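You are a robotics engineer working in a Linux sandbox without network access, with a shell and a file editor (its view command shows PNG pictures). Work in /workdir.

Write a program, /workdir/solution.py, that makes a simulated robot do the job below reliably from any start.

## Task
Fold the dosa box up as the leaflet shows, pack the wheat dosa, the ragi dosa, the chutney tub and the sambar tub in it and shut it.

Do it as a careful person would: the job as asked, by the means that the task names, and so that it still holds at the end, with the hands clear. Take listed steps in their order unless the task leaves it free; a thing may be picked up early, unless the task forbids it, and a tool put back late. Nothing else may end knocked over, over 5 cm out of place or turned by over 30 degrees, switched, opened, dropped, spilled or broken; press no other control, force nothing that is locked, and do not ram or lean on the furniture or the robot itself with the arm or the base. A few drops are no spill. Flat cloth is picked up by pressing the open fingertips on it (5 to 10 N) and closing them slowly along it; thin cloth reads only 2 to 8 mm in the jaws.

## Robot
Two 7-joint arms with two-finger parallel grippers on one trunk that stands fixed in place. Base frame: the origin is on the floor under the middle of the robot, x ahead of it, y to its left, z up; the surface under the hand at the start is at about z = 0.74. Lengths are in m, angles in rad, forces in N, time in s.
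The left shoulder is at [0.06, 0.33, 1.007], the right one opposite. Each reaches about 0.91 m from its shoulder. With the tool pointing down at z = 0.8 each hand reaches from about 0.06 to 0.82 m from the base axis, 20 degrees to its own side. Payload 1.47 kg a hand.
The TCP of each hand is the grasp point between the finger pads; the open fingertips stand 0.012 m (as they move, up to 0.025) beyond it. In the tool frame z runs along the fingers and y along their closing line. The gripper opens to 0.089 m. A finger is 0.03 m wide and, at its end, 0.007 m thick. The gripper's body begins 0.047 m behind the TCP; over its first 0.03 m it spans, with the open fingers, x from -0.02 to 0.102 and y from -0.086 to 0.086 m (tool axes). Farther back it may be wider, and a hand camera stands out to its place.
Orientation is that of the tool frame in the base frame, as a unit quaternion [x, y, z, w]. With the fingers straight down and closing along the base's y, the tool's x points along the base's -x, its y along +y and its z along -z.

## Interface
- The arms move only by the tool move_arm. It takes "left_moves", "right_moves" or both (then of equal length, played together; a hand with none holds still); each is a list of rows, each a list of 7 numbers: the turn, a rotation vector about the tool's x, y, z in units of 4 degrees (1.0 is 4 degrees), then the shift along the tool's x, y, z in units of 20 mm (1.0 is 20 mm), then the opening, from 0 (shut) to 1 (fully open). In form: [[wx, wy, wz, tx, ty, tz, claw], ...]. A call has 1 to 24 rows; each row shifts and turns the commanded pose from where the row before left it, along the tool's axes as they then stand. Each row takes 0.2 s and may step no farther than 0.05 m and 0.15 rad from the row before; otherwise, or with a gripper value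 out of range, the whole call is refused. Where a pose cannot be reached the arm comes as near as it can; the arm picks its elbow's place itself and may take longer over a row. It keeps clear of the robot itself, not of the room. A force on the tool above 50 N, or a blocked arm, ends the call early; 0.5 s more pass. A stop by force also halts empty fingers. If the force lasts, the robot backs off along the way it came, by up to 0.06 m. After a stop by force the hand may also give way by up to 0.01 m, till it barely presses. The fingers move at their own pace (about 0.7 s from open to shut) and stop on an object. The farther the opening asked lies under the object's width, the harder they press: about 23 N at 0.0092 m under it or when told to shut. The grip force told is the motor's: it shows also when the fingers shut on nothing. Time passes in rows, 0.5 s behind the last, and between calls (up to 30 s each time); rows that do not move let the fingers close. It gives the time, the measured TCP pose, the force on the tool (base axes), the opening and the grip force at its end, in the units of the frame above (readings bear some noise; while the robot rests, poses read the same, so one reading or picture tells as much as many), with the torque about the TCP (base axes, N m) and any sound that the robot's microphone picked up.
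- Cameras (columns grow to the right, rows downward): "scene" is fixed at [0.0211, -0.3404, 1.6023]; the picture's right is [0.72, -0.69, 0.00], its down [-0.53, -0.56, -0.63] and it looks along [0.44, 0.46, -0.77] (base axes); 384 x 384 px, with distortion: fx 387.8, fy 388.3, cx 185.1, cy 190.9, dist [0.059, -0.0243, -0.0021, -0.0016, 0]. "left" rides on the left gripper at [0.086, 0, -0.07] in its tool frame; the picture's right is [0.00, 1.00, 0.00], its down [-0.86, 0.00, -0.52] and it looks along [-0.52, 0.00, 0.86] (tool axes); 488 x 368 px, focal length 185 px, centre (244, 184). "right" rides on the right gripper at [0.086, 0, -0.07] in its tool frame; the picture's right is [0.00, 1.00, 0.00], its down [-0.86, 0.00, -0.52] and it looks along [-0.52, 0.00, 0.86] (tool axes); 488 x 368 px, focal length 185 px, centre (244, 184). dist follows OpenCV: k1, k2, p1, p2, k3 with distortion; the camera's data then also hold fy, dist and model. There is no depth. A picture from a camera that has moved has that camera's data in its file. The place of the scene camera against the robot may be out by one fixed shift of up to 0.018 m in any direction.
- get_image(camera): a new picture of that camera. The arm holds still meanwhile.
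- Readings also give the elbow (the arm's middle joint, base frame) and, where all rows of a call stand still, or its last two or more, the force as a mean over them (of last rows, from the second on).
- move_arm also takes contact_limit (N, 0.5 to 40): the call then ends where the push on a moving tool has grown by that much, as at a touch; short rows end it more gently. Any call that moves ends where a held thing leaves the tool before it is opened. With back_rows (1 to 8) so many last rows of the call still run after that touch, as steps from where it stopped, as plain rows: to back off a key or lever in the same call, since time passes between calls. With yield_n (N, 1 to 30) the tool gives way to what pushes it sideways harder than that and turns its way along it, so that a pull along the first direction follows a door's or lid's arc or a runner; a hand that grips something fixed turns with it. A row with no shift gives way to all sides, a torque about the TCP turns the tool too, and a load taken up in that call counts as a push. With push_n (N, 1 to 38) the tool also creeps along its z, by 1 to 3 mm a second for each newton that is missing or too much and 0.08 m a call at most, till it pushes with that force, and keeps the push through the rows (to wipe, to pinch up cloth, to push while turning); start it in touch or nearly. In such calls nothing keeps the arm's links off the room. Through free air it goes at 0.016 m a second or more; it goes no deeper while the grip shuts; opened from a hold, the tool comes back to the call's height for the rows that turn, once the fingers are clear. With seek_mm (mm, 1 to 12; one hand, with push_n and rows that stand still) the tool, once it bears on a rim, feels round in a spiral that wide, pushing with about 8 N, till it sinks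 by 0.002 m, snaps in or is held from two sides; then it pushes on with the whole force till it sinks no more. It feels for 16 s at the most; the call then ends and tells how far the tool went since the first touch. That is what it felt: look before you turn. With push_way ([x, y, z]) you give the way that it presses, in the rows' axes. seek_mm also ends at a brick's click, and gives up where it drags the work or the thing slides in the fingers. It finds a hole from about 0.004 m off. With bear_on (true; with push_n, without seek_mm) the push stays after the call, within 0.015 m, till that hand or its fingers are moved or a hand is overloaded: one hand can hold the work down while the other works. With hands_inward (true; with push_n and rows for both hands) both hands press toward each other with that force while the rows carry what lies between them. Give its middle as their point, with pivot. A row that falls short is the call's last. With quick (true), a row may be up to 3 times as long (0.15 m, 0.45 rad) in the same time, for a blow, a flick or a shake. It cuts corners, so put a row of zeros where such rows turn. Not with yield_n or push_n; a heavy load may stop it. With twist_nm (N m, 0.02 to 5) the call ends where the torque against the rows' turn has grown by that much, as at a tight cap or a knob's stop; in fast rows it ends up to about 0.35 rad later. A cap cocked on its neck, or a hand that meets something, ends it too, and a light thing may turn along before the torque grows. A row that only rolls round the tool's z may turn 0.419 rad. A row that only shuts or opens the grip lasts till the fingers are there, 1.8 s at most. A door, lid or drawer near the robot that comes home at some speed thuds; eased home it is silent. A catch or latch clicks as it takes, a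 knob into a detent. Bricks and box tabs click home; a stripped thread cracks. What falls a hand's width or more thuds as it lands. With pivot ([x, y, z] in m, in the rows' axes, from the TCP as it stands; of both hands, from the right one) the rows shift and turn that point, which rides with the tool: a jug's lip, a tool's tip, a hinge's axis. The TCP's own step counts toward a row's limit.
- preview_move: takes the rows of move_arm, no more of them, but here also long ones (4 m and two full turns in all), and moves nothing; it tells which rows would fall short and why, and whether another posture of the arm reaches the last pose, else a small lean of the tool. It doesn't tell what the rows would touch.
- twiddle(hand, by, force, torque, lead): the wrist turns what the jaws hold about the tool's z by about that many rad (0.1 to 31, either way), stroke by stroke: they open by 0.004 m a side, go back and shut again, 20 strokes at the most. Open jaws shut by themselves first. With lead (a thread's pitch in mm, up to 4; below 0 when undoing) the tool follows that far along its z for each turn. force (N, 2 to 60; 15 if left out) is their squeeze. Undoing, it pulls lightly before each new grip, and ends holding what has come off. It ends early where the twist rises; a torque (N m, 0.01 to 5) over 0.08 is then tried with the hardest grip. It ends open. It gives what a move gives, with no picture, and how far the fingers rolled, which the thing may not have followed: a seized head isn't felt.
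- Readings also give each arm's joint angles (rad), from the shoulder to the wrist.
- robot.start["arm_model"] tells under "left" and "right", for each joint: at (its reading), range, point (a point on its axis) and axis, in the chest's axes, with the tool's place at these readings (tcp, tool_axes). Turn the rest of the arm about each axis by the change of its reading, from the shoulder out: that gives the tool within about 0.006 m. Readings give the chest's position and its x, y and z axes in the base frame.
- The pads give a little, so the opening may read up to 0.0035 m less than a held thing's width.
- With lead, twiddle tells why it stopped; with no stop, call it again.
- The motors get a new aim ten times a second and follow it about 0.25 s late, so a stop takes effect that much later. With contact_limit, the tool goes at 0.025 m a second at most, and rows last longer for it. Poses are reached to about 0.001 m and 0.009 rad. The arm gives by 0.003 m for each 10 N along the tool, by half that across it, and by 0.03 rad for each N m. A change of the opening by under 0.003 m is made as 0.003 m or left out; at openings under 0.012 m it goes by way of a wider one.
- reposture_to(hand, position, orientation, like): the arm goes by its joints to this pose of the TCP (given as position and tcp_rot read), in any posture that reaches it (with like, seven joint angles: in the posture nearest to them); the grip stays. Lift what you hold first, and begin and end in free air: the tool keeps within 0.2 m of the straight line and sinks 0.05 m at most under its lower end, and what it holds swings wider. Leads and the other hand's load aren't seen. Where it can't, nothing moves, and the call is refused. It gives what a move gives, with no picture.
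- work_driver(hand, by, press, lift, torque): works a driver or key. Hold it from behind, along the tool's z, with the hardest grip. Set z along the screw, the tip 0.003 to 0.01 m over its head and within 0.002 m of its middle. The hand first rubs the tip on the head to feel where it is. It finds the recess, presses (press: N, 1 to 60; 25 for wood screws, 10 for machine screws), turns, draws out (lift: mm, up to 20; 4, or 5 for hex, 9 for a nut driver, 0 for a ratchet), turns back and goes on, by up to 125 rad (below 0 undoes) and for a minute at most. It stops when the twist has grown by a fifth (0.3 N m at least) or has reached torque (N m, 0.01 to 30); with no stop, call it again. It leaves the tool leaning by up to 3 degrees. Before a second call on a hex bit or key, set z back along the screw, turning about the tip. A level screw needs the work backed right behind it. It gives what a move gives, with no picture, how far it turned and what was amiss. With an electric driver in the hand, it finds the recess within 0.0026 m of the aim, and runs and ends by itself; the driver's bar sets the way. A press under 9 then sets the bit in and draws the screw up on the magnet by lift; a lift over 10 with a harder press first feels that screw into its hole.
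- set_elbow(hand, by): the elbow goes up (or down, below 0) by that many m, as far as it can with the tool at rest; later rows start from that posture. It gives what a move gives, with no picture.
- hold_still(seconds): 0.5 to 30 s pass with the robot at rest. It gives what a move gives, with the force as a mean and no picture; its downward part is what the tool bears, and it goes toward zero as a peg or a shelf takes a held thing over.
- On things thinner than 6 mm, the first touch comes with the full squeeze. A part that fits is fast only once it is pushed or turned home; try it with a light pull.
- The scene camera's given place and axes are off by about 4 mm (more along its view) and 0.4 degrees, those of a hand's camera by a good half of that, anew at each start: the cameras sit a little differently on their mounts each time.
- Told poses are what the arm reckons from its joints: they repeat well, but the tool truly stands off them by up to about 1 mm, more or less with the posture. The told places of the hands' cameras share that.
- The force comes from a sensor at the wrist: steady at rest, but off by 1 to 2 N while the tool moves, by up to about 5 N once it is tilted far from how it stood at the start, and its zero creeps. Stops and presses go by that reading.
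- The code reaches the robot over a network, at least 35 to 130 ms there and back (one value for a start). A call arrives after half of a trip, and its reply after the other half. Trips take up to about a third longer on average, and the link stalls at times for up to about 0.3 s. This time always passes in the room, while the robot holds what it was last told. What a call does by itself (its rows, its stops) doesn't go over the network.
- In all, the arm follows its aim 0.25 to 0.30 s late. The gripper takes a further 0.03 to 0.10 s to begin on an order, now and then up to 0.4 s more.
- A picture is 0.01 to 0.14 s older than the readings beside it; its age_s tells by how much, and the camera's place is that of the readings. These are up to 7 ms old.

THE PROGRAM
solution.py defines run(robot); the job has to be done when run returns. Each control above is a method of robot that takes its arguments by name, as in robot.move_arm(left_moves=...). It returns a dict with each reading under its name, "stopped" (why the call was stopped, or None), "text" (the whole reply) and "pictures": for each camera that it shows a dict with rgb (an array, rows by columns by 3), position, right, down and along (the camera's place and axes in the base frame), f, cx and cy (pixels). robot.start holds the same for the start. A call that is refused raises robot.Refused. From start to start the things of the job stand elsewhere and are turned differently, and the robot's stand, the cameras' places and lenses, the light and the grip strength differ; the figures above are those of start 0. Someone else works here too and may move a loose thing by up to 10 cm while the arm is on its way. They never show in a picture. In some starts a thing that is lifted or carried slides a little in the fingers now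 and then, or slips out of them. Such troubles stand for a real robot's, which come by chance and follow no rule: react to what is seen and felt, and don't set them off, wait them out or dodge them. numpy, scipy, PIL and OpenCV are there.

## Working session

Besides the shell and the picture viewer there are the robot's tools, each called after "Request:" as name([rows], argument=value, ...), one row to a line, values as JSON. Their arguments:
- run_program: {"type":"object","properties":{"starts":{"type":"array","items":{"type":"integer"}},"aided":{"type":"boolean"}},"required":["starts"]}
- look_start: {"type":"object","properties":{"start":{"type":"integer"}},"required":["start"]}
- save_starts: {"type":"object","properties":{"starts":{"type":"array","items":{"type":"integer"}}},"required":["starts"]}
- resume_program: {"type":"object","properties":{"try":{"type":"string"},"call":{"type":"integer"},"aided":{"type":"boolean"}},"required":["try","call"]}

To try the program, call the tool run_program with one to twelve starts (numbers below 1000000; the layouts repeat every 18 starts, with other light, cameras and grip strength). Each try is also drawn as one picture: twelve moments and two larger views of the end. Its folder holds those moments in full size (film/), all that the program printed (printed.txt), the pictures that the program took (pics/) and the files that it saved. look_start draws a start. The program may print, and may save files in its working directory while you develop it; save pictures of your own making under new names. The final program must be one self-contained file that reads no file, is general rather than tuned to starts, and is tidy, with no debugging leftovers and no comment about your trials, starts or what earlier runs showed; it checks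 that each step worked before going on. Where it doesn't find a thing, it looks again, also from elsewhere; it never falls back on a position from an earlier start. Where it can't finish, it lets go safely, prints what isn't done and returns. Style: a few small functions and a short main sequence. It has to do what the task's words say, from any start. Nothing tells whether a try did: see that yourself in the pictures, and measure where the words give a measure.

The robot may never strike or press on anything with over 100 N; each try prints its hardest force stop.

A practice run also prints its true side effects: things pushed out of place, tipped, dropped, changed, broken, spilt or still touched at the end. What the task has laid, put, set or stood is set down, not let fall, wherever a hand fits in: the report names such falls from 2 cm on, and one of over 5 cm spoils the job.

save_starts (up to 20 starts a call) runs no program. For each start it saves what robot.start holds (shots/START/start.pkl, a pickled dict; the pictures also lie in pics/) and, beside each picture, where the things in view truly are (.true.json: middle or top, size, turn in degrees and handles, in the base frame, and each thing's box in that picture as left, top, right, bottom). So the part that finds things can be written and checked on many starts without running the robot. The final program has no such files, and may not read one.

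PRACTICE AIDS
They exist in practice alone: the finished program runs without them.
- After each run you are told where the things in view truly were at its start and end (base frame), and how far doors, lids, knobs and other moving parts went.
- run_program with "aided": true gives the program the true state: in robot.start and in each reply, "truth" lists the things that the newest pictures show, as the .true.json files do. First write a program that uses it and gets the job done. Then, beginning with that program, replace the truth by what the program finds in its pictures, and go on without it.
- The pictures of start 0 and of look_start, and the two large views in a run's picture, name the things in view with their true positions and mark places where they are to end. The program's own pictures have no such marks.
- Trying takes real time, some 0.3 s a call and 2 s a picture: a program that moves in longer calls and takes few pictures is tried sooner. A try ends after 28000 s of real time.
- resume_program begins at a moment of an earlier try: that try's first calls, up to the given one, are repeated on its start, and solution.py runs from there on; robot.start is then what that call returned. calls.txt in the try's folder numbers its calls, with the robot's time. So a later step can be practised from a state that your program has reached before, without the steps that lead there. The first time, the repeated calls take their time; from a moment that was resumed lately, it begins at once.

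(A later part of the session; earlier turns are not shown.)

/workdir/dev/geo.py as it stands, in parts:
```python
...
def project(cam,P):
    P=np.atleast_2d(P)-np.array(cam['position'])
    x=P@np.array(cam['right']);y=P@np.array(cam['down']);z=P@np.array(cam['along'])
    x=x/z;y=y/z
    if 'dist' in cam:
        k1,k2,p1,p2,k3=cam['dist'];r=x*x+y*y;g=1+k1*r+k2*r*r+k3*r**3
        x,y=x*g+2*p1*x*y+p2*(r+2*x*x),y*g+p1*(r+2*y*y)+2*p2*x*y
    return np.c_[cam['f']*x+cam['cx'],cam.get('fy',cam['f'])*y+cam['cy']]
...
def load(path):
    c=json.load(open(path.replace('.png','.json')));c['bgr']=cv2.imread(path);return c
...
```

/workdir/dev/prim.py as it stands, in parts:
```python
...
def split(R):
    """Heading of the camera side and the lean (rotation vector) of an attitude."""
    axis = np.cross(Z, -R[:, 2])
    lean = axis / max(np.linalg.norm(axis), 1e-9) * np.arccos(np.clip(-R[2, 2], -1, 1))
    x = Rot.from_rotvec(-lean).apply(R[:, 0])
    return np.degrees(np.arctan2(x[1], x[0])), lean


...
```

```bash
cd /workdir; ls dev runs; cat dev/motion.py
```

```text
dev:
geo.py
motion.py
prim.py
t1.py
t10.py
t11.py
t2.py
t3.py
t4.py
t5.py
t6.py
t7.py
t8.py
t9.py

runs:
002_start0
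003_start0
004_start0
005_start0
006_start0
007_start0
008_start0
009_start0
010_start0
011_start0
012_start0
013_start0
014_start0
015_start0
016_start0
017_start0
018_start0
019_start0
020_start0
import re
import time
import numpy as np
import cv2
from scipy.spatial.transform import Rotation as Rot

SIDES = ("left", "right")
np.set_printoptions(suppress=True)
FULL = 0.089
TABLE = 0.74


def unit(v):
    v = np.asarray(v, float)
    return v / np.linalg.norm(v)


def rot(axis, deg):
    return Rot.from_rotvec(unit(axis) * np.radians(deg)).as_matrix()


X, Y, Z = np.eye(3)
DOWN = np.diag([-1.0, 1.0, -1.0])


def tip(w):
    y = 0.035465 - (0.0887 - w) / 2
    return 0.012 + np.sqrt(0.055 ** 2 - y * y) - 0.042039


STD = ("time", "left_", "right_", "chest", "stops so far", "taken", "left joints allow", "right joints allow")


class Arms:
    def __init__(self, robot):
        self.robot = robot
        self.last = robot.start
        self.cmd = {}
        self.n = 0
        for s in SIDES:
            self.cmd[s] = [*self.pose(s), self.last[s + "_grip_width"]]

    def pose(self, s):
        return (np.array(self.last[s + "_position"], float),
                Rot.from_quat(self.last[s + "_tcp_rot"]).as_matrix())

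    def force(self, s):
        return np.array(self.last[s + "_ft_force"])

    def sync(self, *sides):
        for s in sides or SIDES:
            self.cmd[s][:2] = self.pose(s)

    def call(self, name, **kw):
        self.last = {**self.last, **getattr(self.robot, name)(**kw)}
        self.n += 1
        odd = [l for l in self.last["text"].split("\n") if not l.startswith(STD) and "as much as was asked" not in l]
        if odd and name != "get_image":
            print("   #%d" % self.n, " | ".join(odd)[:400])
        return self.last

    def move(self, left=None, right=None, step=0.04, turn=0.14, carrying=False, **kw):
        paths = {s: p for s, p in zip(SIDES, (left, right)) if p}
        cur = {s: list(self.cmd[s]) for s in paths}
        dense = {s: [] for s in paths}
        for k in range(max(len(p) for p in paths.values())):
            goal = {}
            n = 1
            for s, p in paths.items():
                w = p[min(k, len(p) - 1)]
                goal[s] = [cur[s][i] if i >= len(w) or w[i] is None else w[i] for i in range(3)]
                goal[s][0] = np.array(goal[s][0], float)
                ang = Rot.from_matrix(cur[s][1].T @ goal[s][1]).magnitude()
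                n = max(n, int(np.ceil(max(np.linalg.norm(goal[s][0] - cur[s][0]) / step, ang / turn) - 1e-6)))
            for s in paths:
                rv = Rot.from_matrix(cur[s][1].T @ goal[s][1]).as_rotvec()
                for i in range(1, n + 1):
                    t = i / n
                    dense[s].append([cur[s][0] + t * (goal[s][0] - cur[s][0]),
                                     cur[s][1] @ Rot.from_rotvec(rv * t).as_matrix(),
                                     cur[s][2] + t * (goal[s][2] - cur[s][2])])
                cur[s] = goal[s]
        total = len(next(iter(dense.values())))
        a = 0
        while a < total:
            args = {}
            for s in paths:
                p, r, _ = self.cmd[s]
                rows = []
                for q, t, g in dense[s][a:a + 24]:
                    rows.append([*map(float, np.degrees(Rot.from_matrix(r.T @ t).as_rotvec()) / 4),
                                 *map(float, r.T @ (q - p) / 0.02), float(np.clip(g / FULL, 0, 1))])
                    p, r = q, t
                args[s + "_moves"] = rows
                self.cmd[s] = [p, r, g]
            self.call("move_arm", **args, **kw)
            why = self.last["stopped"] or ("short" if "short" in self.last["text"] else None)
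            if not why:
                a += 24
                continue
            self.sync(*paths)
            if carrying or "left the tool" not in why:
                return why
            a += max(int(re.search(r"row (\d+)", why).group(1)) - 1, 0)
            rest = {s: [tuple(x) for x in dense[s][a:]] for s in paths}
            return self.move(**rest, step=step * 1.01, turn=turn * 1.01, **kw)
        return None

    def go(self, s, *way, **kw):
        return self.move(**{s: list(way)}, **kw)

    def look(self, cam):
        return self.call("get_image", camera=cam)["pictures"][cam]

    def rep(self, s, tag=""):
        p, r = self.pose(s)
        print("#%d" % self.n, tag, s[0], "p", np.round(p, 4), "err", np.round((p - self.cmd[s][0]) * 1000, 1),
              np.round(np.degrees(Rot.from_matrix(self.cmd[s][1].T @ r).as_rotvec()), 1), "F", self.force(s),
              "w", self.last[s + "_grip_width"], self.last[s + "_gripper_force"])

    def truth(self, cam="scene", show=True):
        if cam:
            self.look(cam)
        t = self.last["truth"]
        t = t["things"] if isinstance(t, dict) else t
        T = {x["name"].replace("dosa box ", ""): x for x in t}
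        if show:
            b = T.get("dosa box")
            print("   truth", (b["centre"], b["yaw"], b["tilt"]) if b else None,
                  " ".join("%s=%.0f" % ("".join(w[0] for w in k.split()), v["now"]) for k, v in sorted(T.items()) if "now" in v and abs(v["now"]) > 1))
        return T


def lowest(R, w):
    pts = [(x, s * (w / 2 + t), tip(w)) for x in (-0.015, 0.015) for s in (-1, 1) for t in (0, 0.005)]
    return min((R @ p)[2] for p in pts)
```

```bash
cd /workdir; cat dev/prim.py; echo ------; cat dev/t9.py; echo ------; cat dev/t10.py; echo -----; cat dev/t11.py; cat dev/geo.py
```

```text
SHOULDER = {"left": np.array([0.06, 0.33, 1.007]), "right": np.array([0.06, -0.33, 1.007])}
OTHER = {"left": "right", "right": "left"}
SIGN = {"left": 1, "right": -1}


def heading(deg):
    return np.array([np.cos(np.radians(deg)), np.sin(np.radians(deg)), 0.0])


def attitude(camera, lean_to=0.0, lean=0.0):
    """Fingers down, camera side toward heading `camera`, wrist leaning toward heading `lean_to`."""
    return rot(heading(lean_to + 90), lean) @ rot(Z, camera + 180) @ DOWN


def split(R):
    """Heading of the camera side and the lean (rotation vector) of an attitude."""
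    axis = np.cross(Z, -R[:, 2])
    lean = axis / max(np.linalg.norm(axis), 1e-9) * np.arccos(np.clip(-R[2, 2], -1, 1))
    x = Rot.from_rotvec(-lean).apply(R[:, 0])
    return np.degrees(np.arctan2(x[1], x[0])), lean


def swing(A, s, p, R):
    """Waypoints from the commanded pose to (p, R) that turn the wrist the way its range allows."""
    p0, R0, _ = A.cmd[s]
    (h0, l0), (h1, l1) = split(R0), split(R)
    back = lambda q: np.degrees(np.arctan2(*(SHOULDER[s] - q)[1::-1]))
    j7 = np.degrees(A.last[s + "_joint angles"][6]) * SIGN[s] + 180
    rel0 = j7 + (h0 - back(p0) - j7 + 180) % 360 - 180
    rel1 = (h1 - back(p)) % 360
    total = rel1 - rel0 + (back(p) - back(p0) + 180) % 360 - 180
    return [(p0 + t * (p - p0), Rot.from_rotvec(l0 + t * (l1 - l0)).as_matrix() @ attitude(h0 + t * total))
            for t in (1 / 3, 2 / 3, 1)]


class Box:
    def __init__(self, centre, yaw):
        self.o = np.array([centre[0], centre[1], TABLE + 0.0003])
        self.yaw = yaw
        self.R = rot(Z, yaw)

    def at(self, u, v, z):
        return self.o + self.R @ [u, v, z]

    def of(self, p):
        return self.R.T @ (p - self.o)

    def att(self, camera, lean_to=0.0, lean=0.0):
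        return self.R @ attitude(camera, lean_to, lean)


def true_box(A, cam='scene'):
    b = A.truth(cam)['dosa box']
    return Box(b['centre'], b['yaw'] + 90)


def travel(A, z=0.86, **goals):
    ways = {}
    for s, (p, R, w) in goals.items():
        p0 = A.cmd[s][0]
        ways[s] = [(np.r_[p0[:2], max(p0[2], z)],)]
    A.move(**ways)
    for s, (p, R, w) in goals.items():
        ways[s] = [(*x, w) for x in swing(A, s, np.r_[p[:2], max(p[2], z)], R)] + [(p, R, w)]
    r = A.move(**ways)
    A.sync(*goals)
    return r


def hold_pose(box, u, v, camera, lean_to, lean, w=0.05):
    R = box.att(camera, lean_to, lean)
    p = box.at(u, v, 0) - R @ [0, 0, tip(w)]
    p[2] = box.o[2] + 0.003 - lowest(R, w) + 0.002
    return p, R, w


def bear(A, s, force=30):
    """Press the card onto the table and keep pressing."""
    p, R, _ = A.cmd[s]
    flat = np.array([1, 1, 0])
    way = unit(-Z + 0.12 * unit((SHOULDER[s] - p) * flat) - 0.3 * R[:, 2] * flat)
    A.go(s, (), (), push_n=force, bear_on=True, push_way=list(R.T @ way))
    print('   bear', s, A.force(s))


def unbear(A, s, dz=0.06):
    A.sync(s)
    p = A.cmd[s][0] + dz * Z
    A.go(s, (p,))
    A.sync(s)


FORK = 0.03


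FLIP = [False]


def fork(box, hinge, out, r, z, lean=0.0, w=FORK):
    """Pose with the fingers' narrow side facing a crease, its lower edge r outside of it and z over the table."""
    R = box.att(out + 180 * FLIP[0], out, lean)
    return box.at(*hinge, z) + box.R @ heading(out) * r - R @ [0.015 if FLIP[0] else -0.015, 0, tip(w)], R, w


def frep(A, s, box, tag):
    p, R = A.pose(s)
    w = A.last[s + '_grip_width']
    print('#%d' % A.n, tag, s[0], np.round(box.of(p + R @ [0, 0, tip(w)]) * 1000, 1), np.round(box.R.T @ A.force(s), 1), 'w %.1f' % (w * 1000),
          'other', np.round(box.R.T @ A.force(OTHER[s]), 1), (A.last['stopped'] or '')[:90])


def seat(A, s, box, hinge, out, r):
    """Touch the table r outside of a crease; gives the height error of the fingertip."""
    A.sync(s)
    A.go(s, fork(box, hinge, out, r, -0.004), step=0.001, contact_limit=3)
    dz = (A.pose(s)[0] - fork(box, hinge, out, r, 0)[0])[2]
    A.sync(s); print('dz %.1f' % (dz * 1000))
    return dz


def ride(A, s, box, hinge, out, length, force, angles):
    """Press on a panel's edge and carry it up along its arc; gives how far outside of its place the edge was felt."""
    e = box.R @ heading(out)
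    for _ in range(4):
        A.go(s, *[()] * 4, push_n=force, push_way=[1 if FLIP[0] else -1, 0, 0]); frep(A, s, box, 'edge')
        if A.force(s) @ e > 0.8 * force:
            break
    felt = (A.pose(s)[0] - fork(box, hinge, out, length, 0)[0]) @ e
    p0 = A.cmd[s][0]
    radial = lambda a: e * np.cos(np.radians(a)) + Z * np.sin(np.radians(a))
    for a, b in zip(angles, angles[1:]):
        way = [(p0 + length * (radial(t) - radial(angles[0])),) for t in a + (b - a) * np.linspace(0, 1, 3 + int(np.radians(b - a) * length / 0.004))[1:] ** 1.3]
        A.go(s, *way, push_n=force, push_way=[1 if FLIP[0] else -1, 0, 0]); frep(A, s, box, 'arc %d' % b); A.truth(s)
        assert A.force(s) @ e > 1.5
    A.sync(s)
    return felt


def lift(A, s, box, hinge, out, length, force):
    """Raise a flat panel by its edge to some 50 degrees; gives the crease's place as felt."""
    dz = seat(A, s, box, hinge, out, length + 0.009)
    F = lambda r, z: fork(box, hinge, out, length + r, z + dz)
    A.go(s, F(0.009, 0.0002), F(0.002, 0.0002))
    hinge = hinge + ride(A, s, box, hinge, out, length, force, (0, 28)) * heading(out)[:2]
    A.go(s, F(0.011, length * 0.45), step=0.015); A.sync(s); frep(A, s, box, 'off'); A.truth(s)
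    A.go(s, F(0.009, length * 0.2), F(0.009, 0.001), F(0.003, 0.001), step=0.015); frep(A, s, box, 'low'); A.truth(s)
    return hinge + ride(A, s, box, hinge, out, length, force * 0.85, (6, 25, 35, 45, 52)) * heading(out)[:2]


def arc(box, hinge, out, radius, deg):
    """Fork pose that holds a panel at this angle."""
    a = np.radians(deg)
    return fork(box, hinge, out, radius * np.cos(a) + 0.0015 * np.sin(a), 0.0015 + radius * np.sin(a) - 0.0015 * np.cos(a))


def fold_side(A, box, s):
    g, h = SIGN[s], OTHER[s]
    hinge, out, L = np.array([0, g * 0.1015]), g * 90, 0.0485
    travel(A, 0.87, **{h: hold_pose(box, 0, -g * 0.04, -out, -out, 10), s: fork(box, hinge, out, L + 0.009, 0.005)})
    bear(A, h)
    hinge = lift(A, s, box, hinge, out, L, 13)
    way = [fork(box, hinge, out, 0.022, 0.036)] + [arc(box, hinge, out, 0.039, a) for a in (90, 115, 139)]
    A.go(s, *way, step=0.006)
    A.call('hold_still', seconds=6); frep(A, s, box, 'held'); A.truth(s)
    A.go(s, *way[::-1], fork(box, hinge, out, 0.025, 0.08), step=0.02)
    A.sync(s)


def fold_ears(A, box, s):
    g = SIGN[s]
    R = box.att(g * 90)
    for end in (-1, 1):
        def F(deg, z=0.036):
            c, n = np.cos(np.radians(deg)), np.sin(np.radians(deg))
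            off = 0.0015 + 0.009 * abs(n) + 0.015 * abs(c)
            return box.at(end * (0.0833 + 0.042 * c + off * n), g * (0.107 - 0.042 * n + off * c), z) + tip(0) * Z, R, 0
        travel(A, 0.85, **{s: F(-15)})
        A.go(s, *[F(a) for a in (10, 35, 60, 90, 115)], step=0.008)
        A.call('hold_still', seconds=4); frep(A, s, box, 'ear'); A.truth(s)
        A.go(s, F(90), F(55), F(45, 0.08), step=0.02); A.truth(s)


BACK = 0.0055


class Jaws:
    """Poses of a hand whose jaws close across a crease: r runs outward from the crease, z up from the table."""

    def __init__(self, box, hinge, out, camera):
        self.box, self.hinge, self.out, self.camera = box, np.array(hinge, float), out, camera
        self.e = box.R @ heading(out)
        self.dz = 0.0

    def pose(self, r, z, w, tilt, inner, back=False):
        R = self.box.att(self.camera, self.out, tilt)
        y = np.sign(self.e @ R[:, 1]) * (-1 if inner else 1) * (w / 2 + BACK * back)
        return self.box.at(*self.hinge, z + self.dz) + r * self.e - R @ [0, y, tip(w)], R, w

    def on(self, pivot, radius, deg, w, tilt, inner):
        """A fingertip on the outer face of a panel that stands at this angle about the pivot (r, z)."""
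        a = np.radians(deg)
        r, z = pivot + radius * np.array([np.cos(a), np.sin(a)]) + 0.0015 * np.array([np.sin(a), -np.cos(a)])
        return self.pose(r, z, w, tilt, inner, back=(deg < 180 - tilt) == inner)


def jrep(A, s, J, tag):
    p, R = A.pose(s)
    w = A.last[s + '_grip_width']
    pts = sorted(([(q - J.box.at(*J.hinge, 0)) @ J.e, q[2] - J.box.o[2]] for q in (p + R @ [0, k * w / 2, tip(w)] for k in (-1, 1))), reverse=True)
    f = A.force(s)
    print('#%d' % A.n, tag, 'out', np.round(np.array(pts[0]) * 1000, 1), 'in', np.round(np.array(pts[1]) * 1000, 1), 'F r,z %.1f %.1f' % (f @ J.e, f[2]),
          'grip', A.last[s + '_gripper_force'], 'other', np.round(J.box.R.T @ A.force(OTHER[s]), 1))


def slide(A, s, box, goal, g, u=0.0):
    """Pinch the side wall g and slide the box to the goal."""
    P = lambda b, z, w: (b.at(u, g * 0.1015, z) + tip(0) * Z, b.att(g * 90 - 90), w)
    travel(A, 0.87, **{s: P(box, 0.02, 0.035)})
    A.go(s, (None, None, 0.0015)); A.rep(s, 'pinch')
    A.go(s, P(goal, 0.02, 0.0015), (), step=0.015); A.rep(s, 'moved')
    A.go(s, (None, None, 0.03))
    A.go(s, P(goal, 0.09, 0.03))
------

def run(robot):
    A = Arms(robot)
    box = true_box(A, None)
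    fold_side(A, box, 'right')
    unbear(A, 'left')
    box = true_box(A, 'left')
    fold_side(A, box, 'left')
    box = true_box(A, 'left')
    fold_ears(A, box, 'left')
    unbear(A, 'right')
    box = true_box(A, 'right')
    travel(A, 0.87, left=hold_pose(box, 0, 0.035, 90, 90, 10), right=fork(box, (-0.1, -0.1), -90, 0.03, 0.09))
    bear(A, 'left', 15)
    fold_ears(A, box, 'right')
    unbear(A, 'left', 0.1)
    A.truth('left')
------

def run(robot):
    A = Arms(robot)
    box = true_box(A, 'left')
    s, h = 'left', 'right'
    FLIP[0] = True
    hinge, out, L = np.array([-0.0865, 0.015]), 180, 0.1015
    print(travel(A, 0.87, **{h: hold_pose(box, 0.04, -0.045, -90, -90, 10, 0.04), s: fork(box, hinge, out, L + 0.009, 0.005)}))
    bear(A, h)
    hinge = lift(A, s, box, hinge, out, L, 11)
    A.truth(h)
    A.go(s, *[arc(box, hinge, out, 0.092, a) for a in (65, 78, 90)], step=0.01)
    A.call('hold_still', seconds=3); frep(A, s, box, 'up'); A.truth(h)
    A.go(s, arc(box, hinge, out, 0.092, 70), fork(box, hinge, out, 0.085, 0.08), step=0.02)
    J = Jaws(box, (hinge[0], 0.04), 180, 90)
    H0, H1, H2 = np.array([0, 0.0015]), np.array([0, 0.0495]), np.array([-0.007, 0.0495])
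    print(travel(A, 0.87, **{s: J.on(H0, 0.1, 38, 0.03, 10, True)})); A.truth(h)
    A.go(s, *[J.on(H0, 0.092, a, w, 12, True) for a, w in ((50, 0.03), (65, 0.04), (78, 0.05), (90, 0.055))], (), step=0.01); jrep(A, s, J, 'up'); A.truth(h)
    for a in (110, 135, 160, 180):
        A.go(s, J.on(H1, 0.044, a, 0.055, 12, True), (), step=0.005); jrep(A, s, J, 'over %d' % a); A.truth(h)
    for a in (195, 210, 225, 240, 255, 270):
        gap = np.interp(a, (180, 225), (0.006, 0))
        w = 0.007 + 0.038 * np.cos(np.radians(a - 180)) + 0.0015 * np.sin(np.radians(a - 180)) + 0.0015 + gap
        A.go(s, J.on(H2, 0.038, a, w, np.interp(a, (180, 240), (12, 0)), True), (), (), step=0.004); jrep(A, s, J, 'down %d' % a); A.truth(h)
    A.go(s, (None, None, 0.005), (), ()); jrep(A, s, J, 'squeeze'); A.truth(h)
    A.go(s, (None, None, 0.04), (), (), ()); A.truth(h)
    A.go(s, (A.cmd[s][0] + 0.1 * Z,)); A.truth(h); A.truth(s)
-----

def run(robot):
    A = Arms(robot)
    box = true_box(A, 'left')
    s, h = 'left', 'right'
    J = Jaws(box, (-0.0865, 0.04), 180, 90)
    H0, H1, H2 = np.array([0, 0.0015]), np.array([0, 0.0495]), np.array([-0.007, 0.0495])
    jrep(A, s, J, 'start')
    for a, w in ((45, 0.03), (55, 0.03), (65, 0.04), (78, 0.05), (90, 0.055)):
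        A.go(s, J.on(H0, 0.092, a, w, 12, True), (), step=0.01); jrep(A, s, J, 'up'); A.truth(s)
import numpy as np, cv2, json, pickle
def project(cam,P):
    P=np.atleast_2d(P)-np.array(cam['position'])
    x=P@np.array(cam['right']);y=P@np.array(cam['down']);z=P@np.array(cam['along'])
    x=x/z;y=y/z
    if 'dist' in cam:
        k1,k2,p1,p2,k3=cam['dist'];r=x*x+y*y;g=1+k1*r+k2*r*r+k3*r**3
        x,y=x*g+2*p1*x*y+p2*(r+2*x*x),y*g+p1*(r+2*y*y)+2*p2*x*y
    return np.c_[cam['f']*x+cam['cx'],cam.get('fy',cam['f'])*y+cam['cy']]
def ray(cam,uv):
    uv=np.atleast_2d(np.array(uv,float))
    K=np.array([[cam['f'],0,cam['cx']],[0,cam.get('fy',cam['f']),cam['cy']],[0,0,1]])
    n=cv2.undistortPoints(uv[:,None],K,np.array(cam.get('dist',np.zeros(5)),float))[:,0]
    return n[:,:1]*np.array(cam['right'])+n[:,1:]*np.array(cam['down'])+np.array(cam['along'])
def back(cam,uv,z):
    d=ray(cam,uv);p=np.array(cam['position'])
    return p+d*((z-p[2])/d[:,2:])
def load(path):
    c=json.load(open(path.replace('.png','.json')));c['bgr']=cv2.imread(path);return c
def ortho(cam,org,yaw,xr,yr,res,z):
    xs=np.arange(xr[0],xr[1],res);ys=np.arange(yr[1],yr[0],-res)
    X,Y=np.meshgrid(xs,ys);c,s=np.cos(yaw),np.sin(yaw)
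    P=np.c_[org[0]+c*X.ravel()-s*Y.ravel(),org[1]+s*X.ravel()+c*Y.ravel(),np.full(X.size,z)]
    uv=project(cam,P).astype(np.float32)
    bad=((P-np.array(cam['position']))@np.array(cam['along']))<0.01
    uv[bad]=-10
    return cv2.remap(cam['bgr'],uv[:,0].reshape(X.shape),uv[:,1].reshape(X.shape),cv2.INTER_CUBIC)
```

```bash
cd /workdir; cat runs/020_start0/printed.txt | head -40; ls runs/020_start0/pics; cat > dev/mont.py <<'E'
import sys,cv2,numpy as np
out=sys.argv[1]; cols=int(sys.argv[2]); fs=sys.argv[3:]
ims=[cv2.imread(f) for f in fs]
h=max(i.shape[0] for i in ims); w=max(i.shape[1] for i in ims)
rows=(len(ims)+cols-1)//cols
M=np.zeros((rows*h,cols*w,3),np.uint8)
for k,(i,f) in enumerate(zip(ims,fs)):
    i=i.copy(); cv2.putText(i,f.split('/')[-1][:-4],(4,14),0,0.5,(0,0,255),1)
    M[k//cols*h:k//cols*h+i.shape[0],k%cols*w:k%cols*w+i.shape[1]]=i
cv2.imwrite(out,M)
E
python dev/mont.py /tmp/m.png 3 runs/020_start0/pics/*_left.png
```

```text
   truth ([0.503, 0.183, 0.741], -105.0, 0) fw=31 iw=3 lbe=68 lfe=67 ls=72 rbe=66 rfe=68 rs=72 wt=19
#1 start out [113.   55.9] in [83.4 61.5] F r,z 2.8 3.5 grip 0.0 other [ 0.2 -2.6 27.6]
#2 up out [100.3  57.7] in [70.2 64. ] F r,z 2.2 1.7 grip 0.1 other [ 0.3 -2.3 27.3]
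   truth ([0.503, 0.183, 0.741], -106.0, 0) fw=32 iw=2 lbe=68 lfe=67 ls=72 rbe=66 rfe=67 rs=72 wt=17
#4 up out [88.9 68.8] in [58.2 75.2] F r,z 2.0 1.8 grip 0.1 other [ 0.3 -2.2 27. ]
   truth ([0.503, 0.183, 0.741], -106.0, 0) fw=41 iw=2 lbe=68 lfe=67 ls=72 rbe=66 rfe=68 rs=72 wt=17
#6 up out [84.3 74.4] in [43.7 83.1] F r,z 2.1 2.0 grip 0.0 other [ 0.2 -2.2 27.5]
   truth ([0.503, 0.183, 0.741], -106.0, 0) fw=47 iw=4 lbe=68 lfe=71 ls=71 rbe=66 rfe=71 rs=72 wt=20
#8 up out [74.4 79.6] in [24.3 90.2] F r,z 1.9 2.3 grip 0.0 other [ 0.4 -2.4 27.4]
   truth ([0.503, 0.184, 0.741], -106.0, 0) fw=55 iw=5 lbe=68 lfe=75 ls=71 rbe=66 rfe=75 rs=72 wt=22
#10 up out [59.5 79.6] in [ 5.5 91.2] F r,z 0.3 0.2 grip 0.0 other [ 0.3 -2.1 27.2]
   truth ([0.503, 0.184, 0.741], -105.0, 0) fw=38 lbe=68 lfe=67 ls=71 rbe=66 rfe=67 rs=72 wt=14
142_right.json
142_right.png
143_left.json
143_left.png
145_left.json
145_left.png
147_left.json
147_left.png
149_left.json
149_left.png
151_left.json
151_left.png
153_left.json
153_left.png
```

View /tmp/m.png

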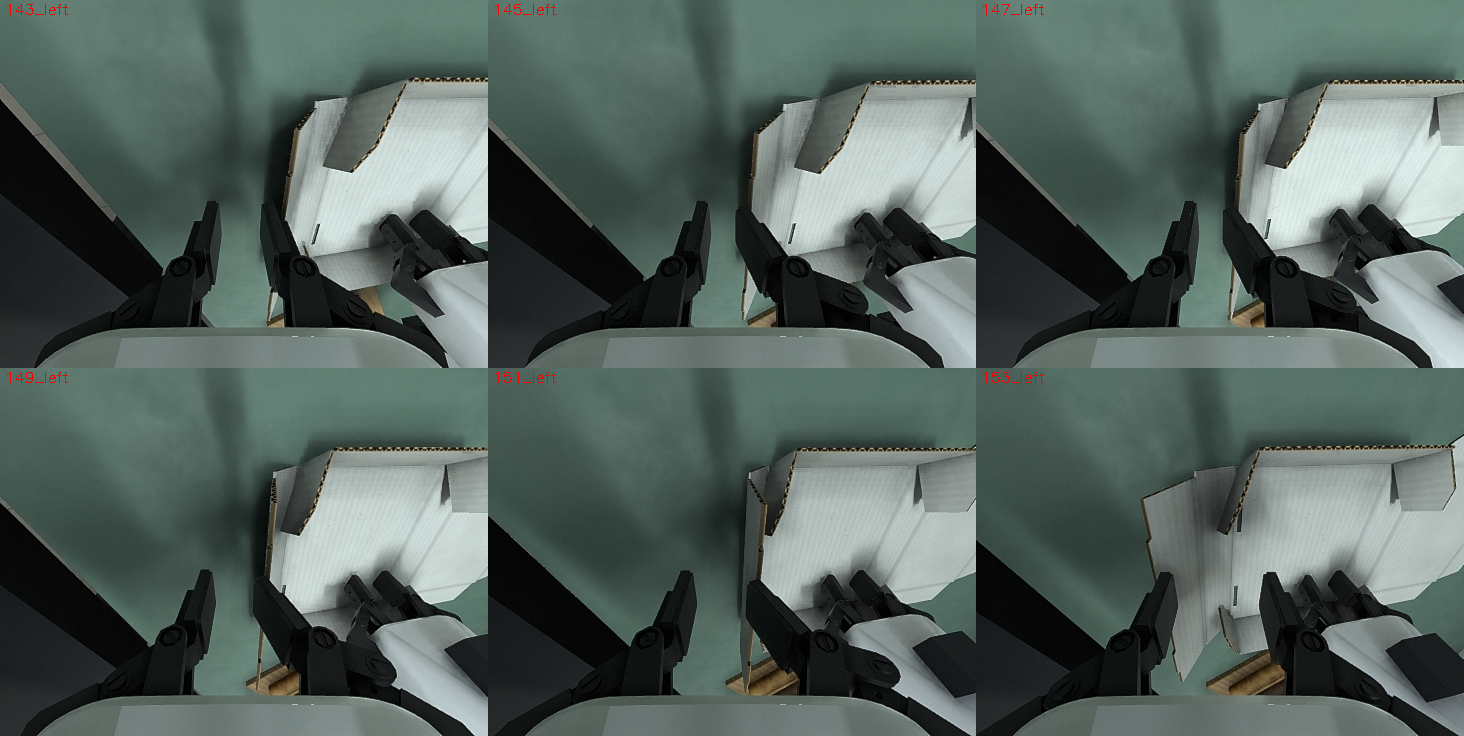

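```bash
cd /workdir; python - <<'E'
import json
t=json.load(open('shots/0/pics/000_scene.true.json')) if __import__('os').path.exists('shots/0/pics/000_scene.true.json') else None
import glob
print(glob.glob('shots/0/**/*',recursive=True))
f=glob.glob('shots/0/**/*scene*.true.json',recursive=True)[0]
t=json.load(open(f))
for x in (t['things'] if isinstance(t,dict) else t): print(x)
E
cat runs/020_start0/pics/151_left.json
```

```text
['shots/0/start.pkl', 'shots/0/pics', 'shots/0/pics/000_scene.png', 'shots/0/pics/000_left.json', 'shots/0/pics/000_left.png', 'shots/0/pics/000_scene.json', 'shots/0/pics/000_scene.true.json', 'shots/0/pics/000_right.true.json', 'shots/0/pics/000_right.png', 'shots/0/pics/000_left.true.json', 'shots/0/pics/000_right.json']
{'name': 'dosa box', 'centre': [0.447, 0.21, 0.741], 'size': [0.203, 0.173, 0.003], 'yaw': -105.0, 'tilt': 0, 'foot_top_z': [0.74, 0.743], 'box': [115, 159, 202, 232]}
{'name': 'wheat dosa', 'centre': [0.412, -0.051, 0.765], 'size': [0.128, 0.033, 0.031], 'yaw': -161.0, 'tilt': 0, 'foot_top_z': [0.75, 0.781], 'box': [197, 231, 232, 281]}
{'name': 'dosa box inside', 'top': [0.448, 0.209, 0.743], 'size': [0.176, 0.136], 'yaw': -105.0}
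{'name': 'ragi dosa', 'centre': [0.431, -0.118, 0.765], 'size': [0.128, 0.033, 0.031], 'yaw': -166.0, 'tilt': 0, 'foot_top_z': [0.75, 0.781], 'box': [222, 245, 260, 295]}
{'name': 'chutney tub', 'centre': [0.501, -0.195, 0.767], 'size': [0.051, 0.051, 0.034], 'yaw': -164.0, 'tilt': 0, 'foot_top_z': [0.75, 0.784], 'box': [276, 259, 300, 283]}
{'name': 'sambar tub', 'centre': [0.414, -0.221, 0.767], 'size': [0.051, 0.051, 0.034], 'yaw': -164.0, 'tilt': 0, 'foot_top_z': [0.75, 0.784], 'box': [261, 290, 286, 316]}
{'name': 'dosa box left back ear', 'centre': [0.586, 0.302, 0.741], 'handles': [[0.603, 0.288, 0.741]], 'moves': 'turns', 'axis': [-0.26, -0.97, 0.0], 'pivot': [0.56, 0.31, 0.741], 'now': 0.0, 'shut_open': [90.0, 0.0], 'box': [160, 146, 183, 159]}
{'name': 'dosa box back wall', 'centre': [0.554, 0.181, 0.741], 'moves': 'turns', 'axis': [-0.26, -0.97, 0.0], 'pivot': [0.53, 0.187, 0.741], 'now': -0.0, 'shut_open': [90.0, 0.0], 'box': [169, 154, 216, 207]}
{'name': 'dosa box left lid wing', 'centre': [0.688, 0.264, 0.741], 'handles': [[0.703, 0.275, 0.741]], 'moves': 'turns', 'axis': [0.97, -0.26, 0.0], 'pivot': [0.681, 0.247, 0.741], 'now': 0.0, 'shut_open': [90.0, 0.0], 'box': [183, 133, 226, 154]}
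{'name': 'dosa box lid', 'centre': [0.656, 0.154, 0.741], 'moves': 'turns', 'axis': [-0.26, -0.97, 0.0], 'pivot': [0.577, 0.175, 0.741], 'now': 0.0, 'shut_open': [90.0, 0.0], 'box': [183, 138, 256, 199]}
{'name': 'dosa box left side', 'centre': [0.479, 0.331, 0.741], 'moves': 'turns', 'axis': [0.97, -0.26, 0.0], 'pivot': [0.473, 0.308, 0.741], 'now': 0.0, 'shut_open': [90.0, 0.0], 'box': [109, 150, 167, 179]}
{'name': 'parts board', 'centre': [0.438, -0.141, 0.745], 'size': [0.2, 0.26, 0.01], 'yaw': -164.0, 'tilt': 0, 'foot_top_z': [0.74, 0.75], 'box': [183, 224, 318, 344]}
{'name': 'dosa box right back ear', 'centre': [0.521, 0.06, 0.741], 'handles': [[0.541, 0.059, 0.741]], 'moves': 'turns', 'axis': [-0.26, -0.97, 0.0], 'pivot': [0.494, 0.066, 0.741], 'now': 0.0, 'shut_open': [90.0, 0.0], 'box': [202, 201, 225, 220]}
{'name': 'dosa box lid flap', 'centre': [0.753, 0.127, 0.741], 'handles': [[0.765, 0.124, 0.741]], 'moves': 'turns', 'axis': [-0.26, -0.97, 0.0], 'pivot': [0.734, 0.133, 0.741], 'now': 0.0, 'shut_open': [90.0, 0.0], 'box': [229, 137, 270, 172]}
{'name': 'dosa box right lid wing', 'centre': [0.629, 0.041, 0.741], 'handles': [[0.636, 0.025, 0.741]], 'moves': 'turns', 'axis': [-0.97, 0.26, 0.0], 'pivot': [0.63, 0.06, 0.741], 'now': 0.0, 'shut_open': [90.0, 0.0], 'box': [217, 183, 258, 203]}
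{'name': 'dosa box right side', 'centre': [0.414, 0.088, 0.741], 'moves': 'turns', 'axis': [-0.97, 0.26, 0.0], 'pivot': [0.42, 0.112, 0.741], 'now': 0.0, 'shut_open': [90.0, 0.0], 'box': [145, 207, 209, 246]}
{"position": [0.3853, 0.3443, 0.9155], "right": [0.9445, -0.2538, 0.2087], "down": [-0.3262, -0.8001, 0.5034], "along": [0.0392, -0.5435, -0.8385], "f": 185.0, "cx": 244.0, "cy": 184.0, "age_s": 0.034}
```

```bash
cd /workdir; cat > dev/model.py <<'E'
import numpy as np, cv2, sys
from scipy.spatial.transform import Rotation as Rot
sys.path.insert(0,'/workdir/dev')
from geo import *
# name: parent, hinge point (u,v), outward (u,v), polygon in flat coordinates
def rect(u0,u1,v0,v1): return [(u0,v0),(u1,v0),(u1,v1),(u0,v1)]
P={}
P['base']=(None,(0,0),(1,0),rect(-.0865,.0865,-.1015,.1015))
for g,n in ((1,'l'),(-1,'r')):
    P[n+'s']=('base',(0,g*.1015),(0,g),rect(-.0835,.083,g*.1015,g*.150))
    P[n+'fe']=(n+'s',(-.0835,0),(-1,0),[(-.0835,g*.105),(-.1425,g*.105),(-.1425,g*.138),(-.1225,g*.148),(-.0835,g*.148)])
    P[n+'be']=(n+'s',(.083,0),(1,0),[(.083,g*.105),(.138,g*.105),(.138,g*.138),(.118,g*.148),(.083,g*.148)])
    P[n+'lw']=('l',(0,g*.0965),(0,g),[(.14,g*.0965),(.18,g*.136),(.275,g*.136),(.295,g*.0965)])
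P['fw']=('base',(-.0865,0),(-1,0),rect(-.0865,-.1345,-.1015,.1015))
P['wt']=('fw',(-.1345,0),(-1,0),rect(-.1345,-.1415,-.0985,.0985))
P['iw']=('wt',(-.1415,0),(-1,0),[(-.1415,-.0985),(-.188,-.0985),(-.188,-.073),(-.191,-.073),(-.191,-.04),(-.188,-.04),(-.188,.04),(-.191,.04),(-.191,.073),(-.188,.073),(-.188,.0985),(-.1415,.0985)])
P['bw']=('base',(.0865,0),(1,0),rect(.0865,.1345,-.1015,.1015))
P['l']=('bw',(.1345,0),(1,0),rect(.1345,.297,-.0965,.0965))
P['lf']=('l',(.297,0),(1,0),[(.297,-.09),(.337,-.08),(.337,.08),(.297,.09)])
def tf(name,ang):
    if name is None: return np.eye(4)
    par,h,o,_=P[name]
    a=np.radians(ang.get(name,0)); ax=np.cross([*o,0],[0,0,1.])
    R=Rot.from_rotvec(ax*a).as_matrix(); h=np.array([*h,.0015]); T=np.eye(4); T[:3,:3]=R; T[:3,3]=h-R@h
    return tf(par,ang)@T
def polys(centre,yaw,ang,z0=.7403,face=.0015):
    R=Rot.from_euler('z',yaw,degrees=True).as_matrix(); o=np.array([centre[0],centre[1],z0])
    out={}
    for n in P:
        T=tf(n,ang); q=np.array([[*p,face,1] for p in P[n][3]])@T.T
        out[n]=q[:,:3]@R.T+o
    return out
def overlay(f,centre,yaw,ang,k=2):
    c=load(f); im=cv2.resize(c['bgr'],None,fx=k,fy=k,interpolation=cv2.INTER_CUBIC)
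    for n,q in polys(centre,yaw,ang).items():
        for a,b in zip(q,np.roll(q,-1,0)):
            s=a+np.linspace(0,1,12)[:,None]*(b-a)
            s=s[(s-c['position'])@np.array(c['along'])>.02]
            if len(s)>1: cv2.polylines(im,[((project(c,s)+.5)*k-.5).round().astype(np.int32)],False,(0,0,255),1)
    return im
def parse(line):
    import re
    m=re.search(r'\(\[([^\]]*)\], ([-\d.]+)',line)
    return [float(x) for x in m.group(1).split(',')],float(m.group(2))+90,{k:float(v) for k,v in re.findall(r'(\w+)=([-\d]+)',line)}
E
python - <<'E'
import sys; sys.path.insert(0,'/workdir/dev')
from model import *
L=[l for l in open('/workdir/runs/020_start0/printed.txt') if 'truth' in l]
ims=[overlay('/workdir/runs/020_start0/pics/%d_left.png'%n,*parse(l))[100:700,300:976] for n,l in zip((143,145,147,149,151,153),L)]
cv2.imwrite('/tmp/m.png',np.vstack([np.hstack([ims[0],ims[2]]),np.hstack([ims[4],ims[5]])]))
E
```

```text
(no output)
```

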